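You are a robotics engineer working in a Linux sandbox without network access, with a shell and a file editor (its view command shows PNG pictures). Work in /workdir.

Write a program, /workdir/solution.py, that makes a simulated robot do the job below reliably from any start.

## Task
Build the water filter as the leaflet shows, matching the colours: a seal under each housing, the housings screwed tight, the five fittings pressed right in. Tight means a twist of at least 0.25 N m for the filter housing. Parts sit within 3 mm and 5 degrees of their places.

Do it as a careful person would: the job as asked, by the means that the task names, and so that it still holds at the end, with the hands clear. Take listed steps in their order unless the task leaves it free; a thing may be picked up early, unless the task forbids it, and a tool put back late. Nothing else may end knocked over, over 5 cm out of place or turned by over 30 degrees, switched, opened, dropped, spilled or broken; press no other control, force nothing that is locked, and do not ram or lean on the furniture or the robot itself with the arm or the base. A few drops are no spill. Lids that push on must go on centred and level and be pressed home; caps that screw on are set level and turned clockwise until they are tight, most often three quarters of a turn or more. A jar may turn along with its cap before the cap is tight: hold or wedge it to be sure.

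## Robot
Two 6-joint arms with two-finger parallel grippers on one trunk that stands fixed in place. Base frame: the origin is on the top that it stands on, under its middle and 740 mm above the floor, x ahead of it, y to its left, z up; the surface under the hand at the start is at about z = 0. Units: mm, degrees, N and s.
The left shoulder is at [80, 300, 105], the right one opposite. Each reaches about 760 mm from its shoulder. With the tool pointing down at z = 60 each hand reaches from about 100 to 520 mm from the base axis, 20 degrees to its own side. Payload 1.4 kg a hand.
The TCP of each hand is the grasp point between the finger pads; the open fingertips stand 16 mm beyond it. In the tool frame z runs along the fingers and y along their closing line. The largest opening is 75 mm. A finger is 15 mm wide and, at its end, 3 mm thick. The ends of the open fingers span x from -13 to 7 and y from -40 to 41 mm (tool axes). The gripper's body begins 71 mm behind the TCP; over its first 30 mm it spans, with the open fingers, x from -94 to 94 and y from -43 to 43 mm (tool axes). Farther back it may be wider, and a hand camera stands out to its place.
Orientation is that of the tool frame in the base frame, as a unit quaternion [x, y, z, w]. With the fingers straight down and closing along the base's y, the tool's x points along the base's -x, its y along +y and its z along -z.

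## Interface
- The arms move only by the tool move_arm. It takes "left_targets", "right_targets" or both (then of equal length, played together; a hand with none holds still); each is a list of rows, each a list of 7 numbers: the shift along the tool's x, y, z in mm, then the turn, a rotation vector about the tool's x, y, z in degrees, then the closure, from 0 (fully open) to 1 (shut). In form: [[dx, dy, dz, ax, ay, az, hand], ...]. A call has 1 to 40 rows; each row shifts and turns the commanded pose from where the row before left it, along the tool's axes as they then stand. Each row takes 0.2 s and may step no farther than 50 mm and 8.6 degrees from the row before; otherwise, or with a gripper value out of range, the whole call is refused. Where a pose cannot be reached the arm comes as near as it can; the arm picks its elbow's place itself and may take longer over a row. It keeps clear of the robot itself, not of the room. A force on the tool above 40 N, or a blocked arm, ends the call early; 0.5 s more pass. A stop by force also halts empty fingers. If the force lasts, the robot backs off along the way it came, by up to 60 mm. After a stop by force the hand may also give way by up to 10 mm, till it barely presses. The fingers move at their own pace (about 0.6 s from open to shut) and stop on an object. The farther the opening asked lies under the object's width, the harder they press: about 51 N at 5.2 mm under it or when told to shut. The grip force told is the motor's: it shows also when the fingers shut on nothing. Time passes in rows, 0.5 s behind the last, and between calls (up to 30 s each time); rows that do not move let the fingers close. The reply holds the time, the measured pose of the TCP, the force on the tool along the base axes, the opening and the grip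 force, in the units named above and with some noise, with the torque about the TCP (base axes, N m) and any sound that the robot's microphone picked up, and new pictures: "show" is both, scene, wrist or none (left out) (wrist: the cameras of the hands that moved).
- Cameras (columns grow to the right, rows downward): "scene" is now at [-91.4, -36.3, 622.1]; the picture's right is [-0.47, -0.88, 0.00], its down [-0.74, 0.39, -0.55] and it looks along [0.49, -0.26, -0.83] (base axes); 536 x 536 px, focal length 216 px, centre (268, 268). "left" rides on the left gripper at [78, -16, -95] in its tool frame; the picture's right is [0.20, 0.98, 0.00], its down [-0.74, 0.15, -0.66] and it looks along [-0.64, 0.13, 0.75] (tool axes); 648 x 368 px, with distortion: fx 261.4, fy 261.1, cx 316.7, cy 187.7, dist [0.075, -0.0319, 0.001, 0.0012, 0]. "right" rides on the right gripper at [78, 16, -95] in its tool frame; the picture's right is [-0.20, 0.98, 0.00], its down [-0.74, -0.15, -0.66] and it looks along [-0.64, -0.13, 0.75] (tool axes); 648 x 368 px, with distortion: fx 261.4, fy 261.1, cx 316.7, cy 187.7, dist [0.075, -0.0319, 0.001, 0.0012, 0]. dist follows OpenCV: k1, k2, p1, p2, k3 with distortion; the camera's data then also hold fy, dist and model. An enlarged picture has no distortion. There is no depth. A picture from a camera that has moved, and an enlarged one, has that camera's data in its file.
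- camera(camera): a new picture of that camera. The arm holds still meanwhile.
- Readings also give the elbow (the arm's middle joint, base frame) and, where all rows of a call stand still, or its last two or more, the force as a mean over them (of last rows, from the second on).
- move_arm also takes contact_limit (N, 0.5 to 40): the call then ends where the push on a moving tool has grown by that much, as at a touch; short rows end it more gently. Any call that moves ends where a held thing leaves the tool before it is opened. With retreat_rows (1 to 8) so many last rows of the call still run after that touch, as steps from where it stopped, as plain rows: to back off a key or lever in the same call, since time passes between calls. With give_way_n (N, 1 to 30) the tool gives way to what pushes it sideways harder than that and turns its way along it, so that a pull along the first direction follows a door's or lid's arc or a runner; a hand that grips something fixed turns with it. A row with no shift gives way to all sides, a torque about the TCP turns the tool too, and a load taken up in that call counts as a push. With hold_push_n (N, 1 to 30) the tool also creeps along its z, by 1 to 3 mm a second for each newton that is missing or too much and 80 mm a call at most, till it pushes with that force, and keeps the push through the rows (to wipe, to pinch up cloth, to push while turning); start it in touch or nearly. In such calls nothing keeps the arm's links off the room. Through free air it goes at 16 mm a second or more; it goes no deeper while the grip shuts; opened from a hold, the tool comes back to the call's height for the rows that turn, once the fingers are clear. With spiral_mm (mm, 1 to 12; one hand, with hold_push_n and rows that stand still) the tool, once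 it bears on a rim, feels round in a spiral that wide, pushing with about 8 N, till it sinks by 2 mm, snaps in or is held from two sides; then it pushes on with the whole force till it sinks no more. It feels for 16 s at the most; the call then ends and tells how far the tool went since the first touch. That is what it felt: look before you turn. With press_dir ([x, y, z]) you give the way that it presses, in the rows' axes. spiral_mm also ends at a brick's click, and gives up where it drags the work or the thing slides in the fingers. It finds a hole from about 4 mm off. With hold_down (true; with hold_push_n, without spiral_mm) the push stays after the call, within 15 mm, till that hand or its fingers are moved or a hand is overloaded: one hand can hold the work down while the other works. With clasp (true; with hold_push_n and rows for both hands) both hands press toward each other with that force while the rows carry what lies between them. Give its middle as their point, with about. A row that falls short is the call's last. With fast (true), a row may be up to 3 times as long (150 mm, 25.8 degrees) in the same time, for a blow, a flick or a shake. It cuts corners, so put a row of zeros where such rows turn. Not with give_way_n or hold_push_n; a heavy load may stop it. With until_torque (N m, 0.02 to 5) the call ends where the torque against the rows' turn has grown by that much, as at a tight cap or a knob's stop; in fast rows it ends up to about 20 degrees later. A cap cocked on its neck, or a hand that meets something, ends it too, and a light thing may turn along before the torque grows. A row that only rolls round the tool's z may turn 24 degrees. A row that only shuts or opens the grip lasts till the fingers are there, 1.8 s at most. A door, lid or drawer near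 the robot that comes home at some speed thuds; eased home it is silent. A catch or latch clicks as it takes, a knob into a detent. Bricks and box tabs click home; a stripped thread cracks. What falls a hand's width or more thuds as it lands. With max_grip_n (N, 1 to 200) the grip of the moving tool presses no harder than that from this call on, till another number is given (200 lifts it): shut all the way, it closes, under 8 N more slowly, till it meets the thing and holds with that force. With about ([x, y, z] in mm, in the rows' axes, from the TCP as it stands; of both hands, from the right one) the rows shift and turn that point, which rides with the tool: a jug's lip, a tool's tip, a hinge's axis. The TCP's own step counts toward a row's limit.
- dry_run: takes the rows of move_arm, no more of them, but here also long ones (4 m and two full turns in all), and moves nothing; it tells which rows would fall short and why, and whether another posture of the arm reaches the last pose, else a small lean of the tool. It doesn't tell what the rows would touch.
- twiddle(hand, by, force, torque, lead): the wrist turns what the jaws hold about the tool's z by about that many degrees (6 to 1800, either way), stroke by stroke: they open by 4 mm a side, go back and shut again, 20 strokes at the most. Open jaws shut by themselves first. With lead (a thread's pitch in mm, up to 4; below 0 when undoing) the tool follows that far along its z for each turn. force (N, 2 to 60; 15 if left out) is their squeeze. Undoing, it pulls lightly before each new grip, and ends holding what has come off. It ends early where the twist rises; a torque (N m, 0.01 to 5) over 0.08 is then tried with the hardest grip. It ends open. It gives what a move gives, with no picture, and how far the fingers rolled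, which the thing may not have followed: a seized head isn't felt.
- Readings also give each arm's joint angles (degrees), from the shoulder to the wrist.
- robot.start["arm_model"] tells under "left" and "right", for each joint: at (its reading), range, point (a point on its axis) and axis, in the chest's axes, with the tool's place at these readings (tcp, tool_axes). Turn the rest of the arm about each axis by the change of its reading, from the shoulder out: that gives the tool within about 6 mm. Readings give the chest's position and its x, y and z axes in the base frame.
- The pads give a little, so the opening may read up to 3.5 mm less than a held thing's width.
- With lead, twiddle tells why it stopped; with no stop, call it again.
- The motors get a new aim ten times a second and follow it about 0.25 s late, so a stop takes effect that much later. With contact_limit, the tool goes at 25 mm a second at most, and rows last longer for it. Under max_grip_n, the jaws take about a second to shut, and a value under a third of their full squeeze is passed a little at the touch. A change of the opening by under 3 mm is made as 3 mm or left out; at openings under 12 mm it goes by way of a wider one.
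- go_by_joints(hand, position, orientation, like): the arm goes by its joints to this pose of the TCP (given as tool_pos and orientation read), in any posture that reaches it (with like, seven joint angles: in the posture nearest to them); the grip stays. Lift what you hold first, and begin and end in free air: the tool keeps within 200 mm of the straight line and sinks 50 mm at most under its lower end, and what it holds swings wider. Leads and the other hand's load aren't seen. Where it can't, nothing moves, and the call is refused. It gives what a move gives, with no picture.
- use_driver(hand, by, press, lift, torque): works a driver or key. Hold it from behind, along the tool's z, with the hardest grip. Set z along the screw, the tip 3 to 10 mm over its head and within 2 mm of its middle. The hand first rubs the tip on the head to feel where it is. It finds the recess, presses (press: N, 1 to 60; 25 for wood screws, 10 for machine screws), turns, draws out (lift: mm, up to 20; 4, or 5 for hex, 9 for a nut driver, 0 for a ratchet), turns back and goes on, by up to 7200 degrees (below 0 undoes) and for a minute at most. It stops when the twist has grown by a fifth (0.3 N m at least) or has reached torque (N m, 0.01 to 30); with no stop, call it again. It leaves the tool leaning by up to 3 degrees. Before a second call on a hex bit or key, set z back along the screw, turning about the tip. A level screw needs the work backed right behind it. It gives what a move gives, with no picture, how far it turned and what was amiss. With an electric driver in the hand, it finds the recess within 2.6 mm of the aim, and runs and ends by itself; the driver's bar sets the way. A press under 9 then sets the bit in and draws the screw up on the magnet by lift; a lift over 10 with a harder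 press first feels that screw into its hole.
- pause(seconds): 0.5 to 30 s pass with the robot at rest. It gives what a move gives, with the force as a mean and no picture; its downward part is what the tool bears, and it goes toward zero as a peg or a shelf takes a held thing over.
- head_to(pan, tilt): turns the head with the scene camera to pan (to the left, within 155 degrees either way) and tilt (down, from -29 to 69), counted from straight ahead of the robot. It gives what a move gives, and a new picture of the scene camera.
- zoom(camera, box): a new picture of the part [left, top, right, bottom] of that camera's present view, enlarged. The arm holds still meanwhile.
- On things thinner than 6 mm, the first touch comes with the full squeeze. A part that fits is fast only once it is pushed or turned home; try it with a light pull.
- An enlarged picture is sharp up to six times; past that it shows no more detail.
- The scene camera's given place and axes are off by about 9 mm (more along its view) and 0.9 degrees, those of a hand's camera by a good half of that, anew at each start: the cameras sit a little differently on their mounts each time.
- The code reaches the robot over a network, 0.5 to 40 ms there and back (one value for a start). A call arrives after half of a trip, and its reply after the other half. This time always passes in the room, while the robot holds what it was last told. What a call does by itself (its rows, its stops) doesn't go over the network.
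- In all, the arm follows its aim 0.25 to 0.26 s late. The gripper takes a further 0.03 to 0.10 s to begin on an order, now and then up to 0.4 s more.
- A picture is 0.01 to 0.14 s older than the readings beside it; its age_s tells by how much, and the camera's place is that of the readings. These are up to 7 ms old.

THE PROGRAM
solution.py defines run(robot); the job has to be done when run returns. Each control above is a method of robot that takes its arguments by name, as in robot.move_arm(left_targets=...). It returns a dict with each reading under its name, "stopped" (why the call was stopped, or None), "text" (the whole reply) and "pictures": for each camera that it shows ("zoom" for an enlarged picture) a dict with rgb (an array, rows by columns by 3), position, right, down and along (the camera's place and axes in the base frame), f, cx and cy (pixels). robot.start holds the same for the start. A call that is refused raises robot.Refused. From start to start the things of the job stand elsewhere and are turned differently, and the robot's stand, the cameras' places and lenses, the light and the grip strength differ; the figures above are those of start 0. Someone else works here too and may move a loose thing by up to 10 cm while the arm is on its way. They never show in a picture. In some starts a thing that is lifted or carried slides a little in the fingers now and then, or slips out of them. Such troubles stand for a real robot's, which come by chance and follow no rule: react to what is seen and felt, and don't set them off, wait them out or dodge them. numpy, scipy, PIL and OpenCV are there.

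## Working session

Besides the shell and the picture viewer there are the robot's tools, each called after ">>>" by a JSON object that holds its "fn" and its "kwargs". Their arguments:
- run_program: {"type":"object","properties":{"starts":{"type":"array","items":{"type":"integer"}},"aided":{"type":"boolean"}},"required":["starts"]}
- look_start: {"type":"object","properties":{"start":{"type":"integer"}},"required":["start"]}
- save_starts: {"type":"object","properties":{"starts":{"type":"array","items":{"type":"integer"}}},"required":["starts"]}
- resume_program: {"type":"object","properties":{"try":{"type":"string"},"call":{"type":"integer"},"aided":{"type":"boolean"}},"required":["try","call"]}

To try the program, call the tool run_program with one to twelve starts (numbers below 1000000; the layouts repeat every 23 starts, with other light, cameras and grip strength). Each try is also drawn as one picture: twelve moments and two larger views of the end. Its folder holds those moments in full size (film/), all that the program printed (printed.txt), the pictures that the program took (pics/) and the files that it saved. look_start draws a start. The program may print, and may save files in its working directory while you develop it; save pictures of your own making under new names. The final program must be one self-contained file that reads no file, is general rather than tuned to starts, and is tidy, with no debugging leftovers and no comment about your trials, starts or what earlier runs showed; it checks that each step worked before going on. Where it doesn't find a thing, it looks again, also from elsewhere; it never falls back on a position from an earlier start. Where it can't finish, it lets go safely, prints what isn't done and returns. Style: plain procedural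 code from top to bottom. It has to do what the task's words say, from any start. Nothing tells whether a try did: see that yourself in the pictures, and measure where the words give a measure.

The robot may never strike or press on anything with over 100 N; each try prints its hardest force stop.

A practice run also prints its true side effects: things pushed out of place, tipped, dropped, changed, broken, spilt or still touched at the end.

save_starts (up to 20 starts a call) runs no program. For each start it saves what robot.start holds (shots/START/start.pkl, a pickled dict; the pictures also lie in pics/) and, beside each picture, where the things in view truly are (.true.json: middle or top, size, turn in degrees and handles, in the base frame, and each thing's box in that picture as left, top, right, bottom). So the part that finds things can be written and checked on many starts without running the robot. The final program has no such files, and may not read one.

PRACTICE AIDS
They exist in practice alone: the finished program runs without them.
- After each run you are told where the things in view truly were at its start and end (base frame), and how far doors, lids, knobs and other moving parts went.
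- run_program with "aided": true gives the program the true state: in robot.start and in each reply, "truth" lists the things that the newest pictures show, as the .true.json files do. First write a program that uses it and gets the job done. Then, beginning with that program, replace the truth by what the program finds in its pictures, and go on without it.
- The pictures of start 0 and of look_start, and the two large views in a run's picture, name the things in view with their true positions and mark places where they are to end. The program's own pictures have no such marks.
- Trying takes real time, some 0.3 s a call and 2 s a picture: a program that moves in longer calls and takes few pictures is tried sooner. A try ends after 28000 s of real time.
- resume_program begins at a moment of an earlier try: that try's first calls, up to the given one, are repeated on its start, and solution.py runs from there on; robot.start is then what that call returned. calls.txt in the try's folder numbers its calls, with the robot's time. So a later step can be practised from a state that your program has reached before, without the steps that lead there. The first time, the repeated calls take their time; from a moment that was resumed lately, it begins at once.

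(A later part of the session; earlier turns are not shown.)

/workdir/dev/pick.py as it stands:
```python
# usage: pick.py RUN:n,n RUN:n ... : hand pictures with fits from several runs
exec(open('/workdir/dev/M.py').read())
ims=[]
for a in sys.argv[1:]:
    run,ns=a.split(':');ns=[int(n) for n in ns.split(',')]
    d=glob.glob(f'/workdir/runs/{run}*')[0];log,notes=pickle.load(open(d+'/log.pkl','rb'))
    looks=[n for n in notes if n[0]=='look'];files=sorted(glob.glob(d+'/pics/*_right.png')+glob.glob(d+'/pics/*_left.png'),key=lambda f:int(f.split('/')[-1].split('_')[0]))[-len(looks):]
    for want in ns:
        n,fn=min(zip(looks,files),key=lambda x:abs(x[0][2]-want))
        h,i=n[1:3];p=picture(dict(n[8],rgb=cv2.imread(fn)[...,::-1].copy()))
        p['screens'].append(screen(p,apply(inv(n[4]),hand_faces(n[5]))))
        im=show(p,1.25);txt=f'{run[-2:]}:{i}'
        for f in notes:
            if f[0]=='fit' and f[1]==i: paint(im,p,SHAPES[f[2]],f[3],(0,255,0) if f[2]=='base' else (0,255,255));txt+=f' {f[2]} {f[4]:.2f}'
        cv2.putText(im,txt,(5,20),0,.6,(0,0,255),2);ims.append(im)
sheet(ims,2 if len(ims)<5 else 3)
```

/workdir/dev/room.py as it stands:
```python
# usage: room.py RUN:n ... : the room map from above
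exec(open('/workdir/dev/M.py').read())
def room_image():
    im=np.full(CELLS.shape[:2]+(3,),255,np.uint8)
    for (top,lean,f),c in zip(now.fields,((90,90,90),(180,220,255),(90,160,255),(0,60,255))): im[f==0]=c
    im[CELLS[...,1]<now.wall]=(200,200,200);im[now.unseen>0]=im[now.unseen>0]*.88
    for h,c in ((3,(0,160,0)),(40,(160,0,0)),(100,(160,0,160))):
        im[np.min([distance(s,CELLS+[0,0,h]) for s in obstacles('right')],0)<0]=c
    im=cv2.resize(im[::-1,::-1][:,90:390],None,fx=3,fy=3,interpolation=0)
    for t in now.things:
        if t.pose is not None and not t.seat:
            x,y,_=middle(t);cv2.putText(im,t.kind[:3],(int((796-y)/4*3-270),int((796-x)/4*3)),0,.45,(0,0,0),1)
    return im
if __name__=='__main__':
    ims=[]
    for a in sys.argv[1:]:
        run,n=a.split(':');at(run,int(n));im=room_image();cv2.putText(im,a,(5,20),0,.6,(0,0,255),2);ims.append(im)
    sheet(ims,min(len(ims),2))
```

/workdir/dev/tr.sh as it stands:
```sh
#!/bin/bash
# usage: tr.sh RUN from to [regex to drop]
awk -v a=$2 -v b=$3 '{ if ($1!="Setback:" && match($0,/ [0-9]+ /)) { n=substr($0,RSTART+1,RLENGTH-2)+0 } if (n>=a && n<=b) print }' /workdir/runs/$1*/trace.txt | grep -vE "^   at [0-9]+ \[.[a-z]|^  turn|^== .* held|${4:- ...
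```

View /tmp/a.png

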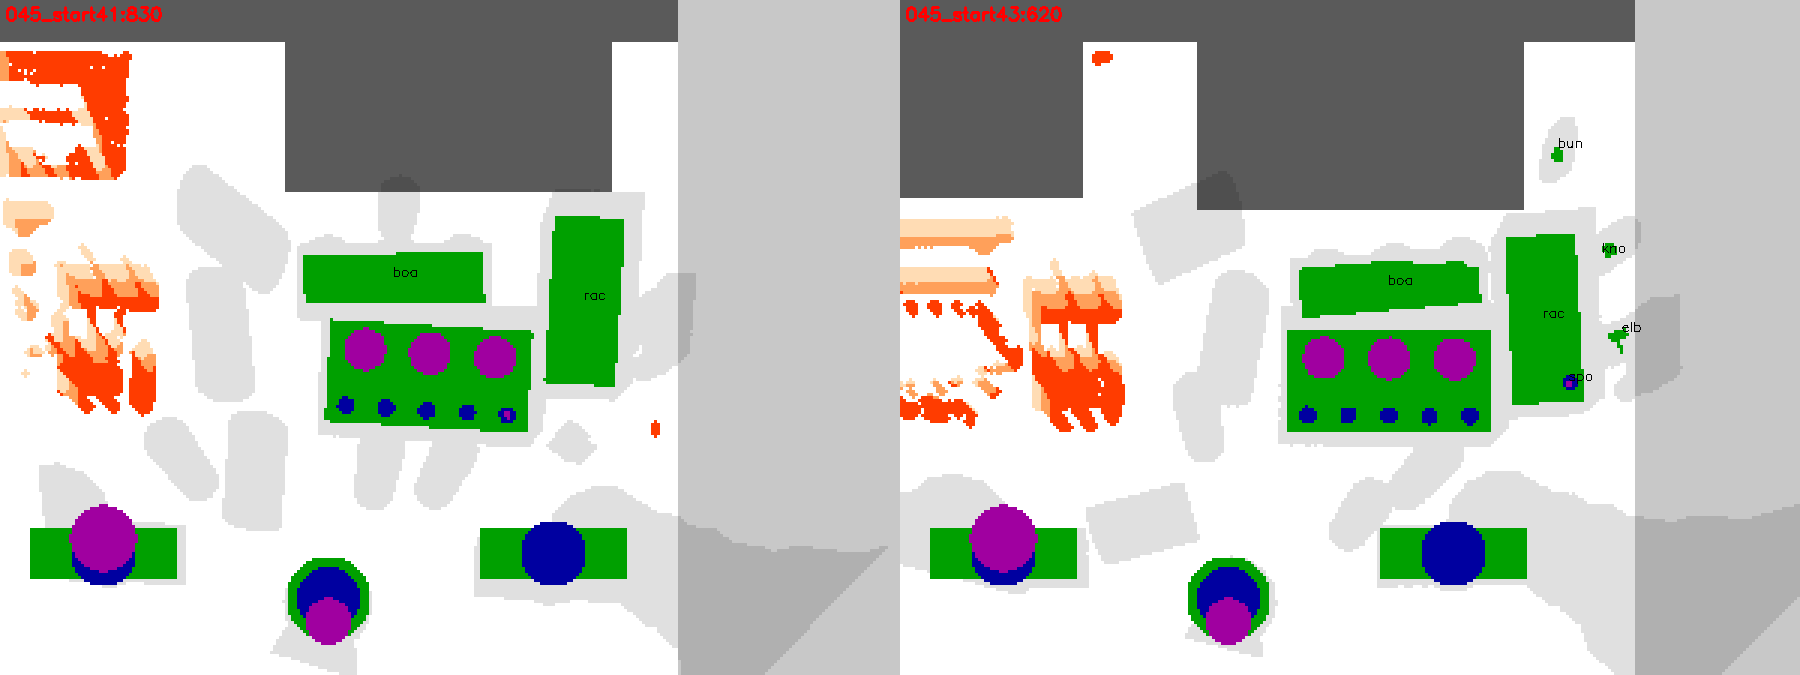

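View /tmp/b.png

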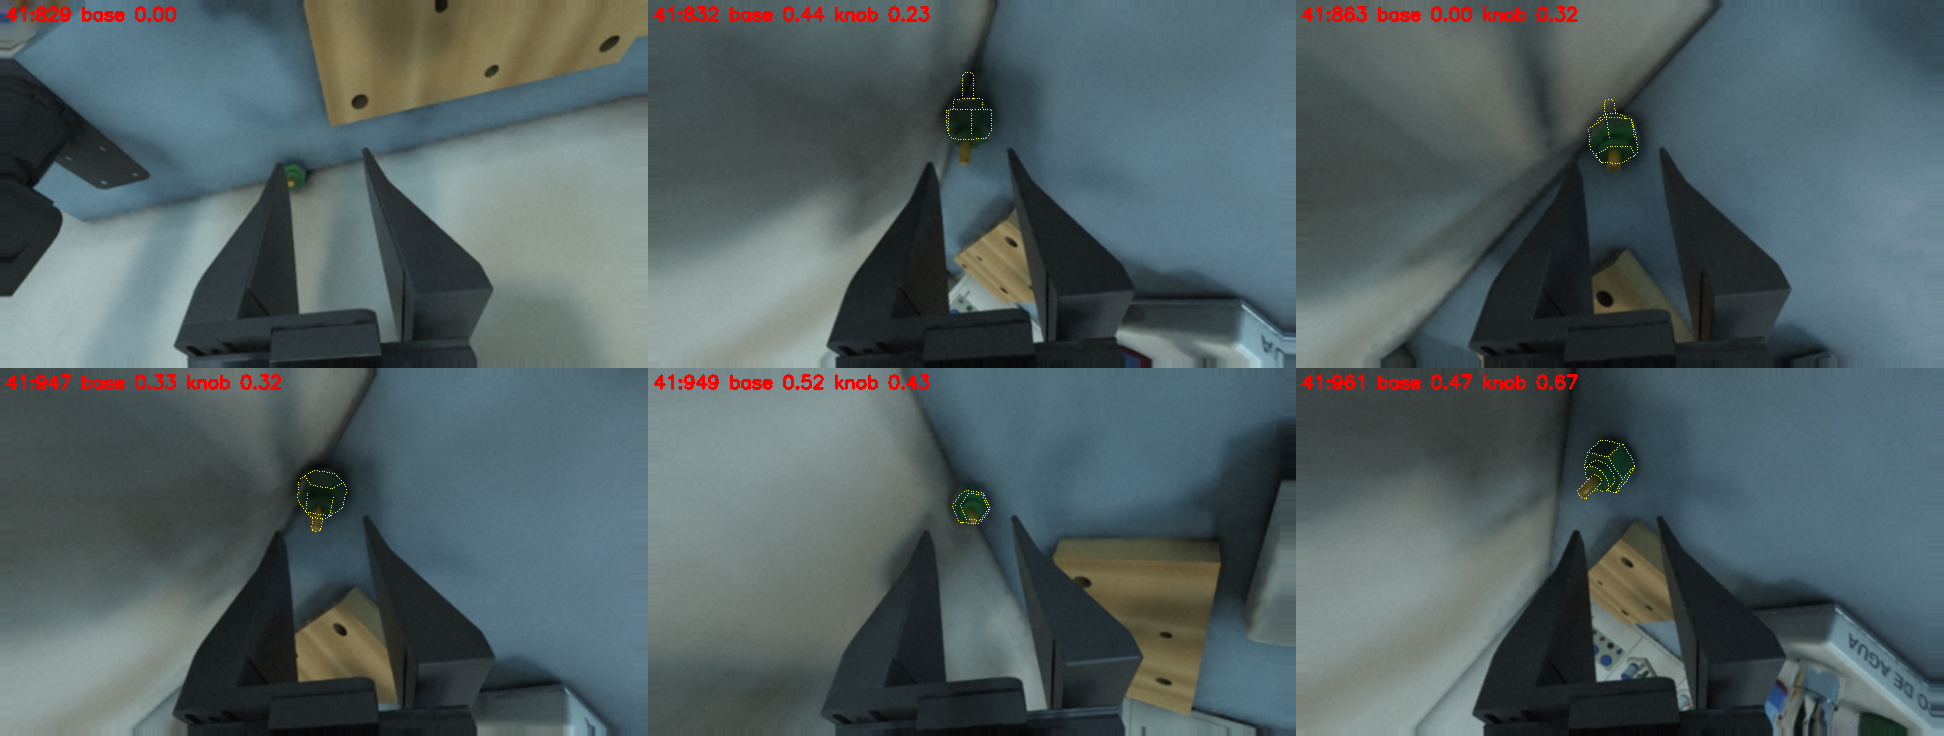

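```bash
cd /workdir && python dev/room.py 045_start38:990 045_start36:720; dev/tr.sh 045_start43 619 1024 'push|held|drift|search' | cut -c1-130 | head -48
```

```text
 measured 619 0.59 base 0.48 [ -0.8 0.2 4.2 0. 0.1 135.2]
== 619 done housing cpu 188 t 1375
PLAN 620 bung 18.1 right [ 599.4 -440.7 10. ] relay odd [ 0.3 -0.9 -0.4] [-17.5 18. 24.8] [ 0 0 -40]
 seen 623 bung -0.13 0.00 [ 604.7 -437.6 10. ] [5.3 3.1 0. ] [-1. 0.1 0. ]
 seen 625 bung 0.53 0.84 [ 658.7 -413.3 9.9] [59.3 27.4 -0.1] [-0.9 -0.1 0.3]
PLAN 626 bung 21.8 right [ 658.7 -413.3 9.9] relay odd [ 0.3 -0.4 -0.9] [-1.9 8.9 36. ] [ 0 0 -40]
 seen 629 bung 0.21 0.41 [ 660.8 -408. 10. ] [2. 5.3 0.1] [-0.9 -0.1 0.3]
 seen 631 bung 0.65 0.84 [ 658.6 -411.5 10. ] [-0.2 1.8 0.1] [-0.9 -0.1 0.3]
PLAN 632 bung 24.3 right [ 658.6 -411.5 10. ] relay odd [ 0.3 -0.4 -0.9] [-0.9 7.6 35.8] [ 0 0 -40]
 seen 635 bung 0.06 0.16 [ 660.2 -409.2 10. ] [1.6 2.4 0. ] [-0.9 -0.1 0.3]
 seen 637 bung 0.72 0.79 [ 659.2 -412.1 9.9] [ 0.7 -0.6 -0.1] [-0.9 -0.3 0.3]
PLAN 638 bung 25.0 right [ 659.2 -412.1 9.9] relay odd [ 0. -0.5 -0.9] [ 0.7 9.4 36.9] [ 0 0 -40]
 seen 641 bung -0.01 0.02 [ 659.1 -406.9 9.8] [-0.2 5.2 -0. ] [-0.9 -0.3 0.3]
 seen 643 bung 0.52 0.78 [ 658.1 -411.5 9.9] [-1.1 0.6 0. ] [-0.9 -0.1 0.3]
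PLAN 644 bung 22.9 right [ 658.1 -411.5 9.9] relay odd [ 0.2 -0.4 -0.9] [ 0.1 7. 37.2] [ 0 0 -40]
 seen 646 bung -0.05 0.01 [ 658.6 -407.6 9.9] [ 0.5 3.8 -0. ] [-0.9 -0.1 0.3]
 seen 648 bung 0.83 0.90 [ 659.5 -413.6 10. ] [ 1.4 -2.1 0.1] [-0.9 -0.2 0.3]
PLAN 649 bung 23.4 right [ 659.5 -413.6 10. ] relay odd [ 0.2 -0.5 -0.8] [-2. 11.3 36.1] [ 0 0 -40]
 seen 651 bung 0.10 0.30 [ 661.1 -408.1 10. ] [ 1.6 5.5 -0. ] [-0.9 -0.2 0.3]
 seen 653 bung 0.80 0.90 [ 659.4 -411.7 10.1] [-0.1 1.9 0.1] [-0.9 -0.2 0.3]
Setback: the bung does not keep still
PLAN 654 bung 22.1 right [ 659.4 -411.7 10.1] relay odd [ 0.2 -0.5 -0.8] [-2.7 13.2 36.2] [ 0 0 -40]
 seen 656 bung 0.08 0.22 [ 661.2 -408.4 10. ] [ 1.8 3.3 -0. ] [-0.9 -0.2 0.3]
 seen 658 bung 0.72 0.84 [ 661. -410.4 10.2] [1.6 1.3 0.1] [-0.9 -0.2 0.3]
PLAN 659 bung 24.4 right [ 661. -410.4 10.2] relay odd [ 0.2 -0.4 -0.9] [ 1.1 9.4 37. ] [ 0 0 -40]
 seen 662 bung 0.09 0.28 [ 661.1 -407.2 10.1] [ 0.1 3.2 -0.1] [-0.9 -0.2 0.3]
 seen 664 bung 0.74 0.80 [ 658.6 -411.4 10.2] [-2.3 -1. 0.1] [-0.9 -0.2 0.3]
PLAN 665 bung 22.2 right [ 658.6 -411.4 10.2] relay odd [ 0.2 -0.5 -0.8] [-0.9 13. 36.3] [ 0 0 -40]
 seen 668 bung -0.02 0.02 [ 659.7 -407.5 10.2] [ 1.1 3.9 -0. ] [-0.9 -0.2 0.3]
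 seen 670 bung 0.80 0.82 [ 658.2 -410.7 10.2] [-0.4 0.7 -0.1] [-0.9 -0.2 0.3]
 at 675 [ 1.5 -1.2 0.6] [-5.8 2. 0.1]
 grip 676 0.0 19.052235557171187 [-1.8 4. 0.6] [-3.5 0.8 0.1]
Setback: the fingers missed the bung
PLAN 680 bung 26.8 right [ 658.2 -410.7 10.2] relay odd [ 0.2 -0.5 -0.9] [ 1.6 12.7 37.1] [ 0 0 -40]
 seen 682 bung -0.12 0.00 [ 659.2 -411. 10.2] [ 1. -0.3 -0. ] [-0.9 -0.2 0.3]
 seen 684 bung 0.68 0.83 [ 657. -410.2 10.2] [-1.2 0.5 0. ] [-0.9 -0.3 0.3]
 at 689 [-1.4 1.4 0.3] [-6. 1.4 -0.7]
 grip 690 0.0 19.22418877927936 [-1.7 1.8 0.9] [-5.9 1. -0.4]
Setback: the fingers missed the bung
PLAN 694 bung 30.9 right [ 657. -410.2 10.2] relay odd [ 0. -0.2 -1. ] [ 3.4 5.6 42.2] [ 0 0 -40]
 seen 698 bung -0.08 0.07 [ 648.1 -414. 10.1] [-8.9 -3.8 -0.1] [-0.9 -0.3 0.3]
 seen 700 bung 0.57 0.75 [ 655.9 -407.6 10.3] [-1.1 2.6 0.1] [-0.9 -0.3 0.3]
PLAN 701 bung 32.1 right [ 655.9 -407.6 10.3] relay odd [-0. -0.2 -1. ] [ 6. 3.5 42.9] [ 0 0 -40]
 seen 703 bung 0.07 0.10 [ 651.7 -399.9 10.1] [-4.2 7.7 -0.2] [-0.9 -0.2 0.3]
 seen 705 bung 0.72 0.82 [ 660.4 -409.4 10. ] [ 4.5 -1.8 -0.3] [-0.9 -0.4 0. ]
PLAN 706 bung 36.7 right [ 660.4 -409.4 10. ] relay odd [ 0.6 -0.2 -0.7] [-17.7 7.3 35.2] [ 0 0 -40]
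 seen 708 bung 0.38 0.67 [ 660.7 -407.7 9.9] [ 0.2 1.8 -0.1] [-0.9 -0.4 0. ]
 seen 710 bung 0.68 0.89 [ 665.8 -408.3 9.9] [ 5.3 1.1 -0.2] [-0.8 -0.5 0.3]
```

View /tmp/a.png

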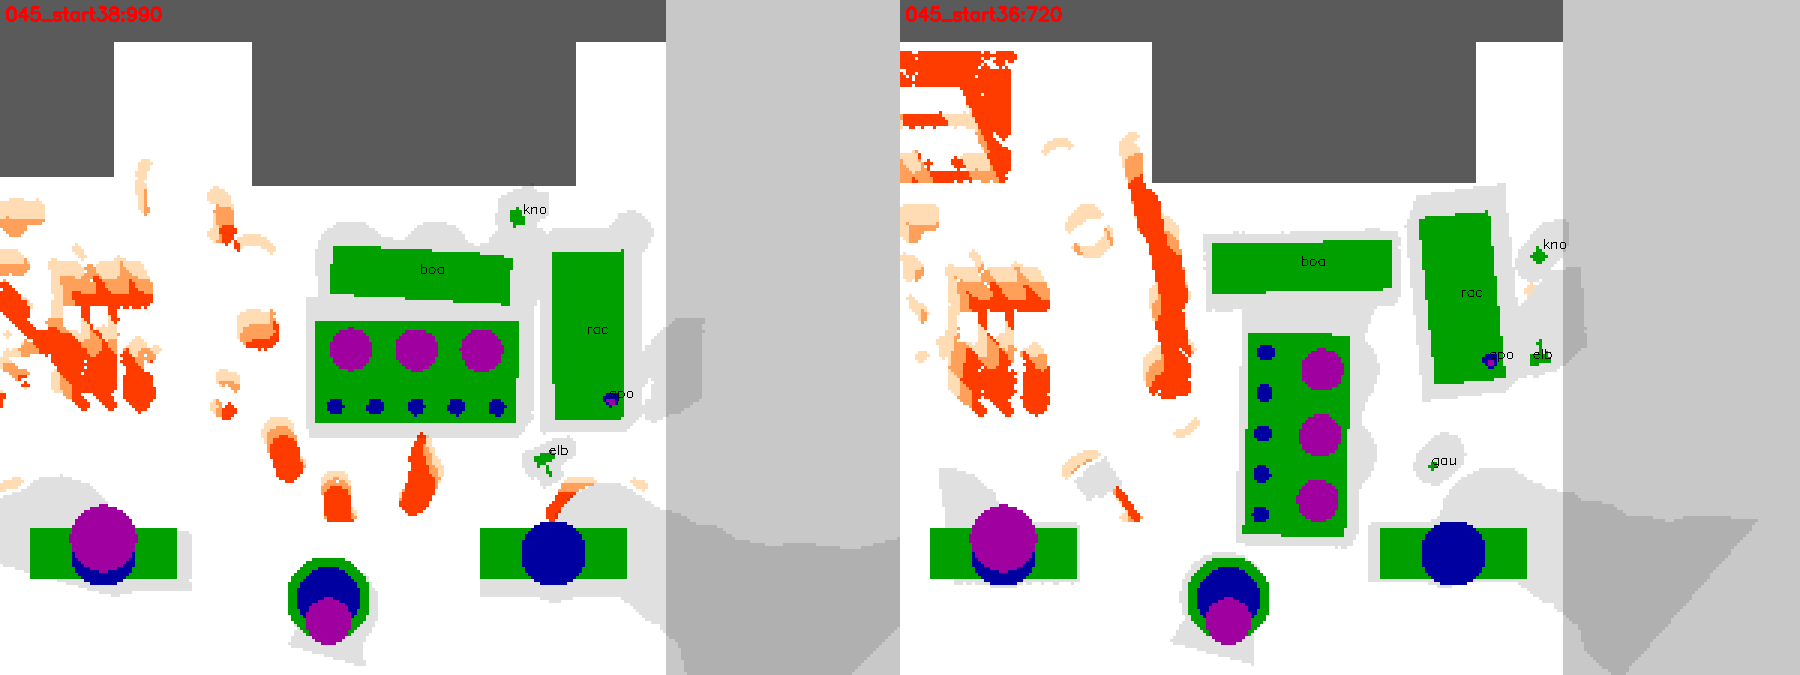

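```bash
cd /workdir && grep -E "found bung" runs/045_start43/trace.txt; grep -E "search" runs/045_start43/trace.txt | head -8; python dev/pick.py 045_start43:623,625,629,631,648,651
```

```text
  found bung 0.82 [ 600.8 -439.9   10. ] [-1.   0.2  0. ]
  found bung 0.56 [449.2 200.3  10. ] [-0.8 -0.6 -0. ]
  found bung 0.61 [382.3 166.7  16. ] [ 0. -0.  1.]
  found bung 0.62 [ 730.4 -462.1   10. ] [ 0.4 -0.9 -0. ]
  search 49 right ['elbow', 'gauge'] [ 309.6 -459.5    8. ] 71 of 502
  search 54 left ['gauge'] [283.7 151.9   8. ] 65 of 421
  search 57 left ['gauge'] [ 160.  -268.1    8. ] 46 of 365
  search 59 left ['gauge'] [ 410.1 -155.3    8. ] 48 of 377
  search 61 right ['gauge'] [ 476.9 -372.2    8. ] 38 of 449
  search 64 right ['gauge'] [301.  -42.4  10.9] 25 of 416
  search 66 left ['gauge'] [143.  122.3   8. ] 18 of 398
  search 69 left ['gauge'] [356.4 146.7   8.1] 28 of 429
```

View /tmp/a.png

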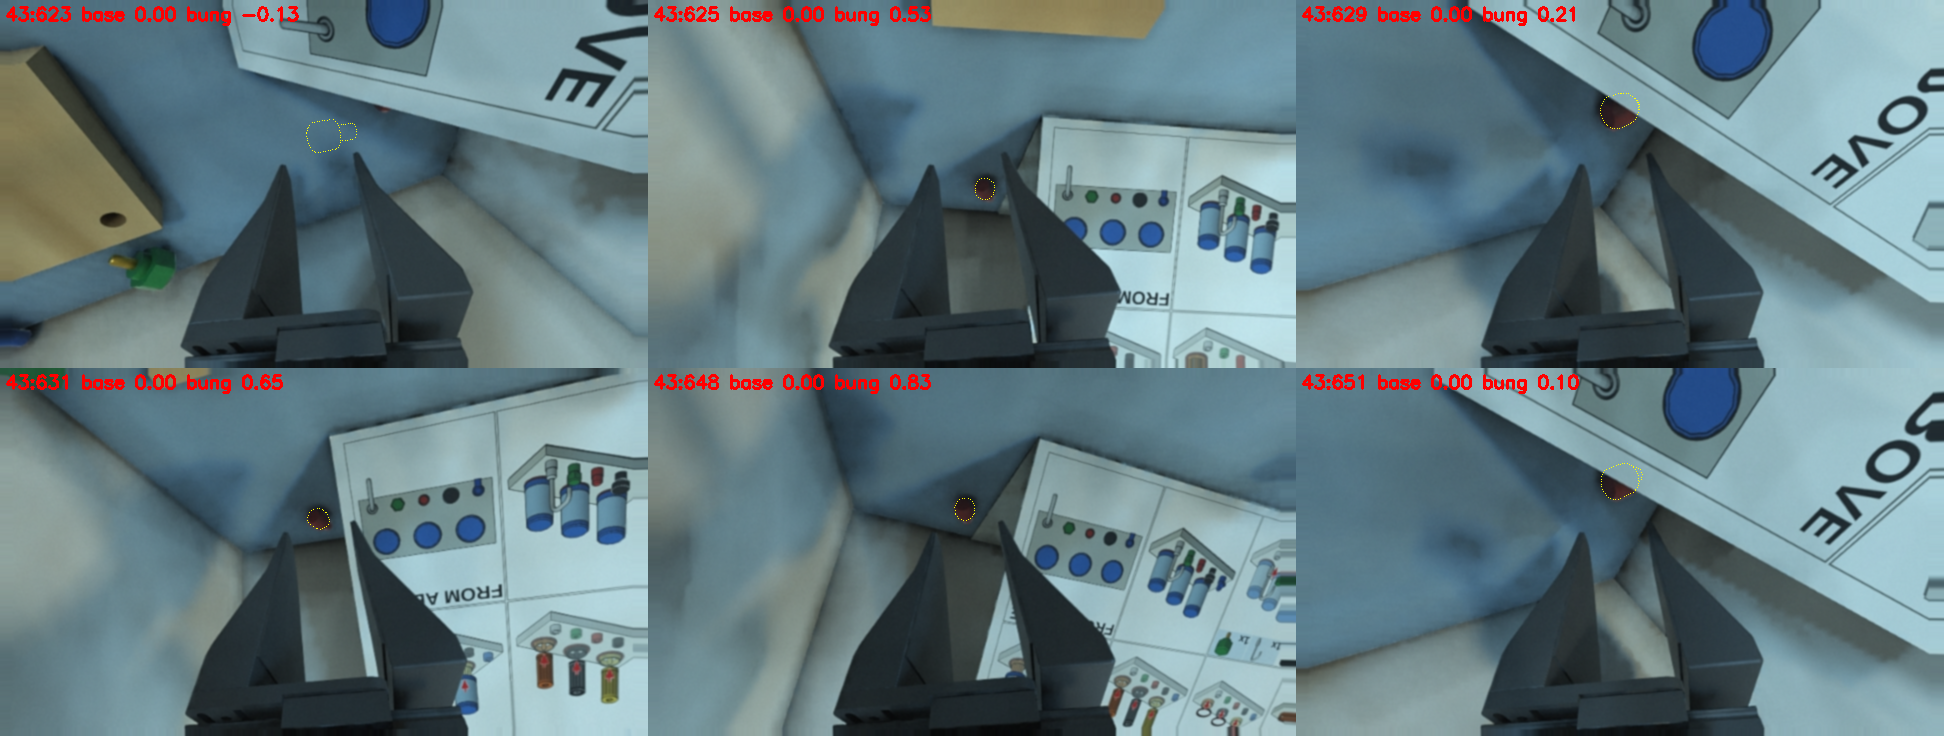

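```bash
cd /workdir && F='push|held|drift|search|off '; echo 35; dev/tr.sh 045_start35 615 662 "$F" | cut -c1-140; echo 38;  dev/tr.sh 045_start38 643 674 "$F"| cut -c1-140; echo 39; dev/tr.sh 045_start39 633 690 "$F"| cut -c1-140; echo 36; dev/tr.sh 045_start36 742 880 "$F"| cut -c1-140 | head -40
```

```text
35
 measured 615 0.57 base 0.57 [ 0.2 0.5 3.3 -0.2 0. 142.1]
== 615 done housing cpu 102 t 1273
PLAN 616 bung 12.2 left [ 192. -203.6 10. ] relay [-0.9 0. 0.3] [20.7 0. 5. ] [ 0 0 -28]
 seen 620 bung 0.79 0.97 [ 190.1 -207.5 10.9] [-1.8 -3.9 1. ] [-0.4 -0.9 -0. ]
 at 623 [ 0.3 1. -1.6] [-2.1 4.9 -0.4]
 grip 624 19.4 20.5 [-1. 2. -1.2] [0. 2.5 0.9]
 LAY 626 11.3 [158.9 31.3 10. ] [ 0.3 -0.9 0. ]
 seen 632 bung 0.85 1.00 [165.6 13.9 11.2] [ 1.3 -2.3 1.2] [ 0.4 -0.9 -0. ]
PLAN 633 bung 7.5 right [165.6 13.9 11.2] [ 0.8 0. -0.6] [-19.2 0. 28.6] [ 0 0 -28]
 seen 639 bung 0.63 0.85 [164. 28.8 12. ] [-1.6 14.8 0.8] [ 0.3 -0.9 -0. ]
PLAN 640 bung 7.3 right [164. 28.8 12. ] [ 0.8 0. -0.6] [-19.2 0. 28.6] [ 0 0 -28]
 seen 642 bung 0.66 0.76 [163.9 26.2 12.7] [-0.1 -2.6 0.7] [ 0.4 -0.9 -0. ]
 at 644 [ 0.7 1.1 -0.5] [ 1. -2.2 2.6]
 grip 645 19.8 20.5 [ 0.9 0.2 -0.5] [ 0.8 -2.1 2.1]
SEAT 647 bung 4.6 240
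STOP 661 [-0.9 2. 2.8] [ 78.2 16.7 42.5 41.8 -12.9 -59.9] [ 0. 4.1 1.8 -18.4 32.2 -0.8]
Setback: the right arm was stopped in row 6 (right hand): the arm was blocked (hand on something outside)
38
 measured 643 0.51 base 0.78 [ -0.2 0.1 4.4 -0.3 0.6 145.3]
== 643 done housing cpu 183 t 1419
PLAN 644 bung 1.7 right [ 182.8 -120.7 16. ] [ 0.2 0. -1. ] [-4.3 0. 37.1] [ 0 0 -28]
 seen 647 bung 1.02 1.00 [ 193.1 -121.8 10.3] [10.3 -1.2 -5.7] [-1. 0.2 0. ]
PLAN 648 bung 7.2 right [ 193.1 -121.8 10.3] [ 0.8 0. -0.6] [-19.2 0. 28.6] [ 0 0 -28]
 travel 649 7.9 [-0.9 1.3 1.6]
 seen 650 bung 0.96 0.98 [ 197.7 -122.7 10.9] [ 4.5 -0.9 0.6] [-1. 0.3 0. ]
 at 654 [ 0.3 0.2 -1. ] [-1.6 0.3 1.5]
 grip 655 19.9 20.5 [ 0.2 -0.5 1. ] [-1.1 0.7 1.3]
SEAT 657 bung 5.0 240
STOP 673 [-0.7 0.3 2.3] [ 80.8 18.6 39.7 44.2 -13. -67.3] [ 0.8 5.4 1.6 -13.4 34. 1.1]
Setback: the right arm was stopped in row 4 (right hand): the arm was blocked (hand on something outside)
39
 measured 633 0.49 base 0.45 [ 0.1 0.1 3.8 0.1 0.5 129.3]
== 633 done housing cpu 125 t 1311
PLAN 634 bung 20.3 right [ 289.8 -427.9 10. ] relay odd [0.9 0.4 0.1] [-22.2 -9.8 11.5] [ 0 0 -40]
 seen 637 bung 0.98 0.96 [ 286.4 -429.3 10.3] [-3.3 -1.4 0.3] [-0.9 0.4 0. ]
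 at 639 [0.1 0.2 0.3] [0. 1.7 3.8]
 grip 640 22.8 23.11695647294669 [0.9 0.4 0.7] [-0.4 1. 1.9]
 LAY 642 11.3 [124.1 -88.4 10. ] [ 0.5 -0.9 0. ]
 seen 648 bung 0.92 1.00 [ 127.7 -104.9 10.8] [-4. -2.4 0.8] [ 0.5 -0.9 0. ]
PLAN 649 bung 7.5 right [ 127.7 -104.9 10.8] [ 0.8 0. -0.6] [-19.2 0. 28.6] [ 0 0 -28]
 seen 652 bung 0.61 0.99 [ 166.7 -149.4 11. ] [ 39. -44.4 0.2] [ 0.8 -0.6 -0. ]
PLAN 653 bung 11.9 right [ 166.7 -149.4 11. ] relay [ 1. 0. -0.2] [-24.6 0. 14.3] [ 0 0 -28]
 seen 655 bung 0.91 0.98 [ 166.8 -151.6 11.6] [ 0.1 -2.2 0.6] [ 0.8 -0.6 0. ]
 at 657 [-0.8 -0.2 0. ] [ 0.8 -1.8 1.2]
 grip 658 19.8 20.5 [-0.8 0.8 0.8] [2.2 0.7 2.3]
 LAY 660 11.3 [176. 17.9 10. ] [-0.6 -0.8 0. ]
 seen 666 bung 0.87 1.00 [168.5 7.5 10.3] [1.5 2.8 0.3] [-0.6 -0.8 0. ]
PLAN 667 bung 7.2 right [168.5 7.5 10.3] [ 0.8 0. -0.6] [-19.2 0. 28.6] [ 0 0 -28]
 seen 671 bung 0.87 0.93 [170.8 9.3 11.9] [2.3 1.8 1.6] [-0.5 -0.8 0. ]
 at 673 [ 0.6 -0.4 0.6] [-0.9 0.3 1.2]
 grip 674 19.6 20.5 [ 0.6 -0.3 0.8] [-2.2 -0.7 1.2]
SEAT 676 bung 5.0 255
STOP 689 [-1.5 0.2 2.1] [ 82.9 14.7 44.4 42.1 -19.5 -72.9] [ 0.6 4. 3.1 -7.9 31. -0.2]
Setback: the right arm was stopped in row 6 (right hand): the arm was blocked (hand on something outside)
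36
 measured 742 0.68 base 0.62 [ -0. 0. 0.1 0.2 0.8 -29.5]
== 742 mounted gauge cpu 190 t 1597
== 742 done gauge cpu 190 t 1597
PLAN 743 elbow 63.6 right [ 318.1 -407.7 8.9] relay odd [-0.4 -0.8 0.5] [35.1 17.8 7.6] [ 0 0 -40]
 seen 747 elbow 0.66 0.84 [ 315. -411. 8.7] [-3. -3.2 -0.2] [ 0.2 -1. -0. ]
 at 749 [-0.2 -0.9 0.3] [-0.5 0.4 0.4]
 grip 750 0.0 9.233303299746943 [-0.2 -2.3 0.8] [ 1.8 -0.2 2.1]
Setback: the fingers missed the elbow
PLAN 754 elbow 56.4 right [ 315. -411. 8.7] relay odd [ 0. -1. 0.3] [19.9 31.7 8.3] [ 0 0 -40]
 seen 756 elbow 0.71 0.93 [ 314.7 -414.7 8.6] [-0.4 -3.7 -0.2] [ 0.1 -1. -0. ]
PLAN 757 elbow 90.3 right [ 314.7 -414.7 8.6] relay odd [-0.4 -0.6 0.7] [33.9 14. -1.7] [ 0 0 -40]
 seen 761 elbow 0.44 0.47 [ 315.2 -413.3 8.5] [ 0.5 1.4 -0.1] [ 0.1 -1. -0. ]
 seen 763 elbow 0.65 0.93 [ 315.2 -414. 8.5] [ 0.5 0.8 -0.1] [ 0. -1. -0.]
PLAN 764 elbow 86.0 right [ 315.2 -414. 8.5] relay odd [-0.3 -0.7 0.7] [32.7 18.1 -3.9] [ 0 0 -40]
 seen 767 elbow 0.58 0.89 [ 315.3 -413.6 8.2] [ 0.1 0.3 -0.2] [ 0.1 -1. -0. ]
 at 769 [ 0.2 0.5 -0.9] [-0.5 0.4 0.6]
 grip 770 0.0 11.845650957564885 [ 0.1 -0.8 -0.8] [0.5 0.6 0.9]
Setback: the fingers missed the elbow
PLAN 774 elbow 87.9 right [ 315.3 -413.6 8.2] relay odd [-0.3 -0.7 0.6] [31.8 20.3 4.5] [ 0 0 -40]
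 seen 777 elbow 0.68 0.91 [ 314. -416. 8.2] [-1.3 -2.3 -0. ] [-0.2 -1. -0. ]
PLAN 778 elbow 97.3 right [ 314. -416. 8.2] relay odd [-0.3 -0.7 0.6] [ 6.3 15.9 10.1] [ 0 0 -40]
 seen 782 elbow 0.77 0.95 [ 314.2 -415.3 7.9] [ 0.2 0.7 -0.4] [-0.2 -1. -0. ]
 at 784 [-0.9 -0.5 -0. ] [-1.9 -0.6 1.8]
 grip 785 0.0 18.64539129165228 [-0.3 0.3 0.9] [-1.9 -0.1 1.9]
Setback: the fingers missed the elbow
PLAN 789 elbow 98.0 right [ 314.2 -415.3 7.9] relay odd [ 0.7 -0.7 0.2] [-6.2 17.3 13.4] [ 0 0 -40]
 seen 792 elbow 0.72 0.94 [ 309.5 -430.3 8.5] [ -4.6 -14.9 0.7] [ 0. -1. -0.]
PLAN 793 elbow 135.8 right [ 309.5 -430.3 8.5] relay odd [-0.4 -0.5 0.7] [24.3 12.1 13.6] [ 0 0 -40]
 seen 797 elbow 0.62 0.80 [ 310.4 -429.9 8.1] [ 0.9 0.3 -0.4] [ 0. -1. -0.]
 at 799 [-0.7 0.4 -0.3] [ 2.6 0.7 -0.6]
 grip 800 0.0 0.0 [-0.9 0.3 -0.3] [ 3.8 1.4 -0.5]
Setback: the fingers missed the elbow
PLAN 804 elbow 141.5 right [ 310.4 -429.9 8.1] relay odd [-0.4 -0.6 0.7] [17.1 11.1 13.7] [ 0 0 -40]
 seen 806 elbow 0.67 0.86 [ 311. -430. 7.6] [ 0.6 -0. -0.5] [ 0.1 -1. -0. ]
 at 808 [0.4 0.7 0.8] [ 2.6 0.7 -0.2]
 grip 809 0.0 0.0 [ 0.3 -0.2 1.6] [ 2.6 1.5 -0.2]
Setback: the fingers missed the elbow
PLAN 813 elbow 114.5 right [ 311. -430. 7.6] relay odd [-0.5 -0.4 0.7] [12.2 9. 6. ] [ 0 0 -40]
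 seen 816 elbow 0.42 0.41 [ 311.3 -429.5 7.9] [0.3 0.5 0.3] [ 0.1 -1. -0. ]
 seen 818 elbow 0.77 0.88 [ 310.9 -428.7 7.4] [-0.1 1.2 -0.2] [ 0. -1. -0.]
```

```bash
cd /workdir && F='push|held|drift|search|off '; echo 38;  dev/tr.sh 045_start38 900 985 "$F"| cut -c1-140 | tail -14; echo 42; dev/tr.sh 045_start42 635 943 "$F"| cut -c1-120 | head -50;  echo 45; dev/tr.sh 045_start45 798 850 "$F"| cut -c1-140; grep -E "^  found (gauge|rack)" runs/045_start{38,42}/trace.txt | head -4
```

```text
38
Setback: no gauge is to be found
Setback: no gauge is to be found
 found gauge 0.66 [ 447.9 -378. 25.4] [-0. -0. 1.]
PLAN 958 gauge 1.3 right [ 447.9 -378. 25.4] [-0. 0. -1.] [ 0. 0. 43.] [ 0 0 -28]
 seen 961 gauge 0.75 0.84 [ 446.6 -378.7 23.8] [-1.3 -0.7 -1.6] [0. 0. 1.]
 at 964 [0.4 0.8 0.2] [ 0.2 -0.1 0.9]
 grip 965 32.8 34 [0.3 0.8 0.3] [-0.4 -0.4 1.5]
SEAT 967 gauge 0.5 240
 measured 984 0.77 base 0.42 [ -0.1 -0.1 0. 0.1 -0.1 -113. ]
== 984 mounted gauge cpu 833 t 2989
== 984 done gauge cpu 833 t 2989
PLAN 985 elbow 46.1 right [ 190.2 -295.6 8.9] relay odd [ 0.7 0.7 -0.2] [-20.1 -16.6 17.6] [ 0 0 -40]
42
 measured 635 0.77 base 0.74 [ -0. 0. -1.6 -0.1 0. -118.9]
== 635 done bung cpu 118 t 1310
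PLAN 636 gauge 19.8 right [ 504. -448. 18.4] relay odd [-0.7 0.5 -0.5] [ 13. -13.9 31.7] [ 0 0 -40]
 seen 639 gauge 0.67 0.98 [ 504.4 -456.5 15.7] [ 0.4 -8.5 -2.7] [0. 0. 1.]
PLAN 640 gauge 22.3 right [ 504.4 -456.5 15.7] relay odd [-0.7 0.5 -0.5] [ 7.9 -13.5 34.5] [ 0 0 -40]
 seen 642 gauge 0.74 0.99 [ 504.1 -459.7 14.7] [-0.3 -3.2 -0.9] [ 0. -0. 1.]
PLAN 643 gauge 27.8 right [ 504.1 -459.7 14.7] relay odd [-0.9 0. -0.5] [24.6 -1.2 36.3] [ 0 0 -40]
 seen 645 gauge 0.85 0.97 [ 503.4 -461. 14.5] [-0.8 -1.2 -0.3] [ 0. -0. 1.]
PLAN 646 gauge 26.6 right [ 503.4 -461. 14.5] relay odd [-0.9 0.1 -0.5] [20.6 -0.3 36.9] [ 0 0 -40]
 seen 649 gauge 0.75 0.97 [ 504.2 -459.5 14.2] [ 0.9 1.5 -0.3] [ 0. -0. 1.]
PLAN 650 gauge 25.9 right [ 504.2 -459.5 14.2] relay odd [-0.9 -0. -0.5] [20.7 4.3 39.7] [ 0 0 -40]
 seen 654 gauge 0.76 0.98 [ 503. -460.4 14.8] [-1.2 -0.9 0.6] [ 0. -0. 1.]
 at 657 [-1.1 0.3 -0.2] [ 3.5 1.8 -1.1]
 grip 658 33.3 27.00538718817794 [-0.5 -0.7 -0.3] [-0.3 -1.7 0.1]
 LAY 660 10.9 [329.7 -47.4 17. ] [-0.8 0.5 0. ]
 BASE MOVED 663 0.63 [-4.5 -2.6 -0.6 -0.1 -0.1 0.1]
 seen 667 gauge 0.74 0.94 [319. -25.4 16.2] [ 4.9 12. -0.8] [-0.9 0.5 -0. ]
PLAN 668 gauge 7.1 left [319. -25.4 16.2] [ 0.8 0. -0.6] [-24.5 0. 28.6] [ 0 0 -38]
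 seen 672 gauge 0.32 0.16 [317.6 -25.7 14.5] [-1.4 -0.4 -1.7] [-0.9 0.5 0. ]
 seen 674 gauge 0.30 0.38 [311.9 -21.9 15.6] [-7.1 3.4 -0.6] [-0.9 0.5 -0. ]
 found gauge 0.65 [316.2 -28.3 16.8] [-0.9 0.5 0. ]
PLAN 688 gauge 11.1 right [316.2 -28.3 16.8] relay [ 1. 0. -0.] [-29. 0. 3.] [ 0 0 -43]
 seen 691 gauge 0.36 0.51 [314. -25.3 15.8] [-2.2 3. -1. ] [-0.9 0.5 -0. ]
 seen 693 gauge 0.84 0.96 [316.5 -25.9 15.4] [ 0.3 2.4 -1.4] [-0.9 0.5 -0. ]
 at 696 [ 0.5 0.9 -0.7] [-0.2 0.3 3.3]
 grip 697 32.5 34 [ 0.8 0.3 -0.3] [0.8 0.1 3.6]
 LAY 699 10.9 [325.2 -12.9 17. ] [-0.6 0.8 0. ]
 seen 705 gauge 0.55 0.76 [319.3 6.2 14.9] [ 5. 4.1 -2.1] [-0.6 0.8 0. ]
 seen 707 gauge 0.43 0.59 [316.8 7.3 16.5] [ 2.5 5.3 -0.5] [-0.5 0.8 0. ]
PLAN 708 gauge 6.9 left [316.8 7.3 16.5] [ 0.8 0. -0.6] [-24.5 0. 28.6] [ 0 0 -38]
 seen 711 gauge 0.05 0.09 [313.9 8.9 16.1] [-2.8 1.6 -0.4] [-0.5 0.9 0. ]
 seen 713 gauge 0.32 0.37 [313.7 11.2 15.9] [-3.1 3.8 -0.7] [-0.6 0.8 0. ]
 found gauge 0.61 [317. 4. 16.6] [-0.6 0.8 0. ]
PLAN 724 gauge 6.8 left [317. 4. 16.6] [ 0.8 0. -0.6] [-24.5 0. 28.6] [ 0 0 -38]
 seen 727 gauge 0.06 0.09 [319.9 9.3 16.1] [ 2.9 5.3 -0.5] [-0.7 0.7 0. ]
 seen 729 gauge 0.35 0.41 [317.1 8.8 15.4] [ 0.1 4.8 -1.2] [-0.6 0.8 0. ]
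 found gauge 0.52 [317.3 7. 16.2] [-0.6 0.8 -0. ]
PLAN 745 gauge 7.2 left [317.3 7. 16.2] [ 0.8 0. -0.6] [-24.5 0. 28.6] [ 0 0 -38]
 seen 747 gauge 0.30 0.22 [317.8 9. 13.8] [ 0.5 2. -2.4] [-0.6 0.8 -0. ]
 seen 749 gauge 0.33 0.42 [314.4 12.1 15.6] [-2.9 5.2 -0.6] [-0.6 0.8 -0. ]
 found gauge 0.59 [317.1 5.3 16.5] [-0.6 0.8 0. ]
PLAN 762 gauge 6.9 left [317.1 5.3 16.5] [ 0.8 0. -0.6] [-24.5 0. 28.6] [ 0 0 -38]
 seen 765 gauge 0.27 0.21 [317.6 9.7 14.5] [ 0.5 4.4 -2. ] [-0.7 0.8 -0. ]
 seen 767 gauge 0.26 0.27 [317. 10.6 15.6] [-0.1 5.3 -0.8] [-0.6 0.8 0. ]
 found gauge 0.53 [314.4 6.3 16.7] [-0.6 0.8 -0. ]
PLAN 781 gauge 7.1 left [314.4 6.3 16.7] [ 0.8 0. -0.6] [-24.5 0. 28.6] [ 0 0 -38]
 seen 783 gauge 0.30 0.22 [317.6 8.9 13.9] [ 3.2 2.5 -2.7] [-0.6 0.8 -0. ]
 seen 785 gauge 0.33 0.40 [313.1 12.9 16.3] [-1.3 6.5 -0.3] [-0.6 0.8 -0. ]
 BASE MOVED 819 0.57 [ 4.5 -0.9 -2.4 0.2 -0.5 -0.2]
 found gauge 0.57 [315.7 6.2 16.9] [-0.6 0.8 0. ]
45
 measured 798 0.61 base 0.65 [-0.2 -0.2 -0.7 -0.7 0.6 -1.6]
== 798 done spout cpu 177 t 1719
PLAN 799 knob 13.5 right [ 403.8 -412. 15. ] relay odd [ 0.7 -0.4 -0.6] [-14.2 10.3 34.4] [ 0 0 -40]
 seen 801 knob 0.93 0.88 [ 403.1 -412.5 14.4] [-0.7 -0.5 -0.6] [-0.4 0.9 0. ]
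 at 803 [-0.4 0.6 -1.5] [-0.4 0.3 1.3]
 grip 804 0.0 29.003030011957968 [-1.6 0.9 -3.1] [-3.6 -1. 0.9]
Setback: the fingers missed the knob
PLAN 808 knob 15.7 right [ 403.1 -412.5 14.4] relay odd [ 0. 1. -0.2] [-18. -27.5 24.9] [ 0 0 -40]
 seen 811 knob 0.84 0.98 [ 375.6 -421. 11.6] [-27.5 -8.5 -2.8] [0.8 0.2 0.5]
PLAN 812 knob 13.5 right [ 375.6 -421. 11.6] relay odd [-0.8 0.1 -0.6] [11.4 -1.9 39.4] [ 0 0 -40]
 seen 816 knob 0.78 0.99 [ 375.1 -421.4 11. ] [-0.5 -0.4 -0.7] [0.9 0.2 0.5]
 at 818 [-0.3 -1.3 1.2] [-0.4 0.2 0.5]
 grip 819 0.0 15.042934917369195 [-0.4 -2.4 -1.2] [0.1 0.5 1.1]
Setback: the fingers missed the knob
PLAN 822 knob 19.0 right [ 375.1 -421.4 11. ] relay odd [-0.7 -0.4 -0.6] [15.4 12.5 34.1] [ 0 0 -40]
 seen 825 knob 0.77 0.96 [ 383.8 -404.3 15. ] [ 8.8 17.1 4. ] [ 1. 0.1 -0. ]
PLAN 826 knob 25.6 right [ 383.8 -404.3 15. ] relay odd [0.2 1. 0. ] [ 1.3 -21.1 12.7] [ 0 0 -40]
 seen 830 knob 0.87 0.95 [ 384.6 -402.4 14.8] [ 0.8 1.9 -0.2] [1. 0.1 0. ]
 at 832 [0.6 0. 0.7] [0.7 0.3 1.6]
 grip 833 38.7 39.18520288286075 [ 1. -0. 0.8] [-0.1 -0.2 2.2]
 LAY 835 11.9 [186.8 104.9 13. ] [-1. -0.1 0. ]
 seen 842 knob 0.80 0.99 [167.8 108.6 14.1] [-0.1 5.8 1.1] [-1. -0.1 -0. ]
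PLAN 843 knob 8.0 left [167.8 108.6 14.1] relay [ 1. 0. -0.2] [-27.6 0. 15.9] [ 0 0 -33]
 seen 847 knob 0.90 0.98 [165.1 103.4 15.8] [-2.8 -5.1 1.6] [-1. -0.1 0. ]
 at 849 [-0.2 -1. -0.7] [-1.5 0.1 1.8]
 grip 850 28.8 28 [-0.1 -0.5 -0. ] [-1.4 -0.6 3. ]
runs/045_start38/trace.txt:  found rack 0.86 [ 369.1 -332.9   12.3] [0. 0. 1.]
runs/045_start38/trace.txt:  found gauge 0.66 [ 447.9 -378.    25.4] [-0. -0.  1.]
runs/045_start42/trace.txt:  found rack 0.87 [ 361.8 -332.9   12.3] [0. 0. 1.]
runs/045_start42/trace.txt:  found gauge 0.54 [ 532.4 -440.1   18.4] [0. 0. 1.]
```

```bash
cd /workdir && python dev/zoomfit.py 130 045_start42:672,674,711,713 045_start38:961 045_start45:801; cp /tmp/a.png /tmp/b.png; python dev/pick.py 045_start37:99,100,104,107,110,113
```

```text
(no output)
```

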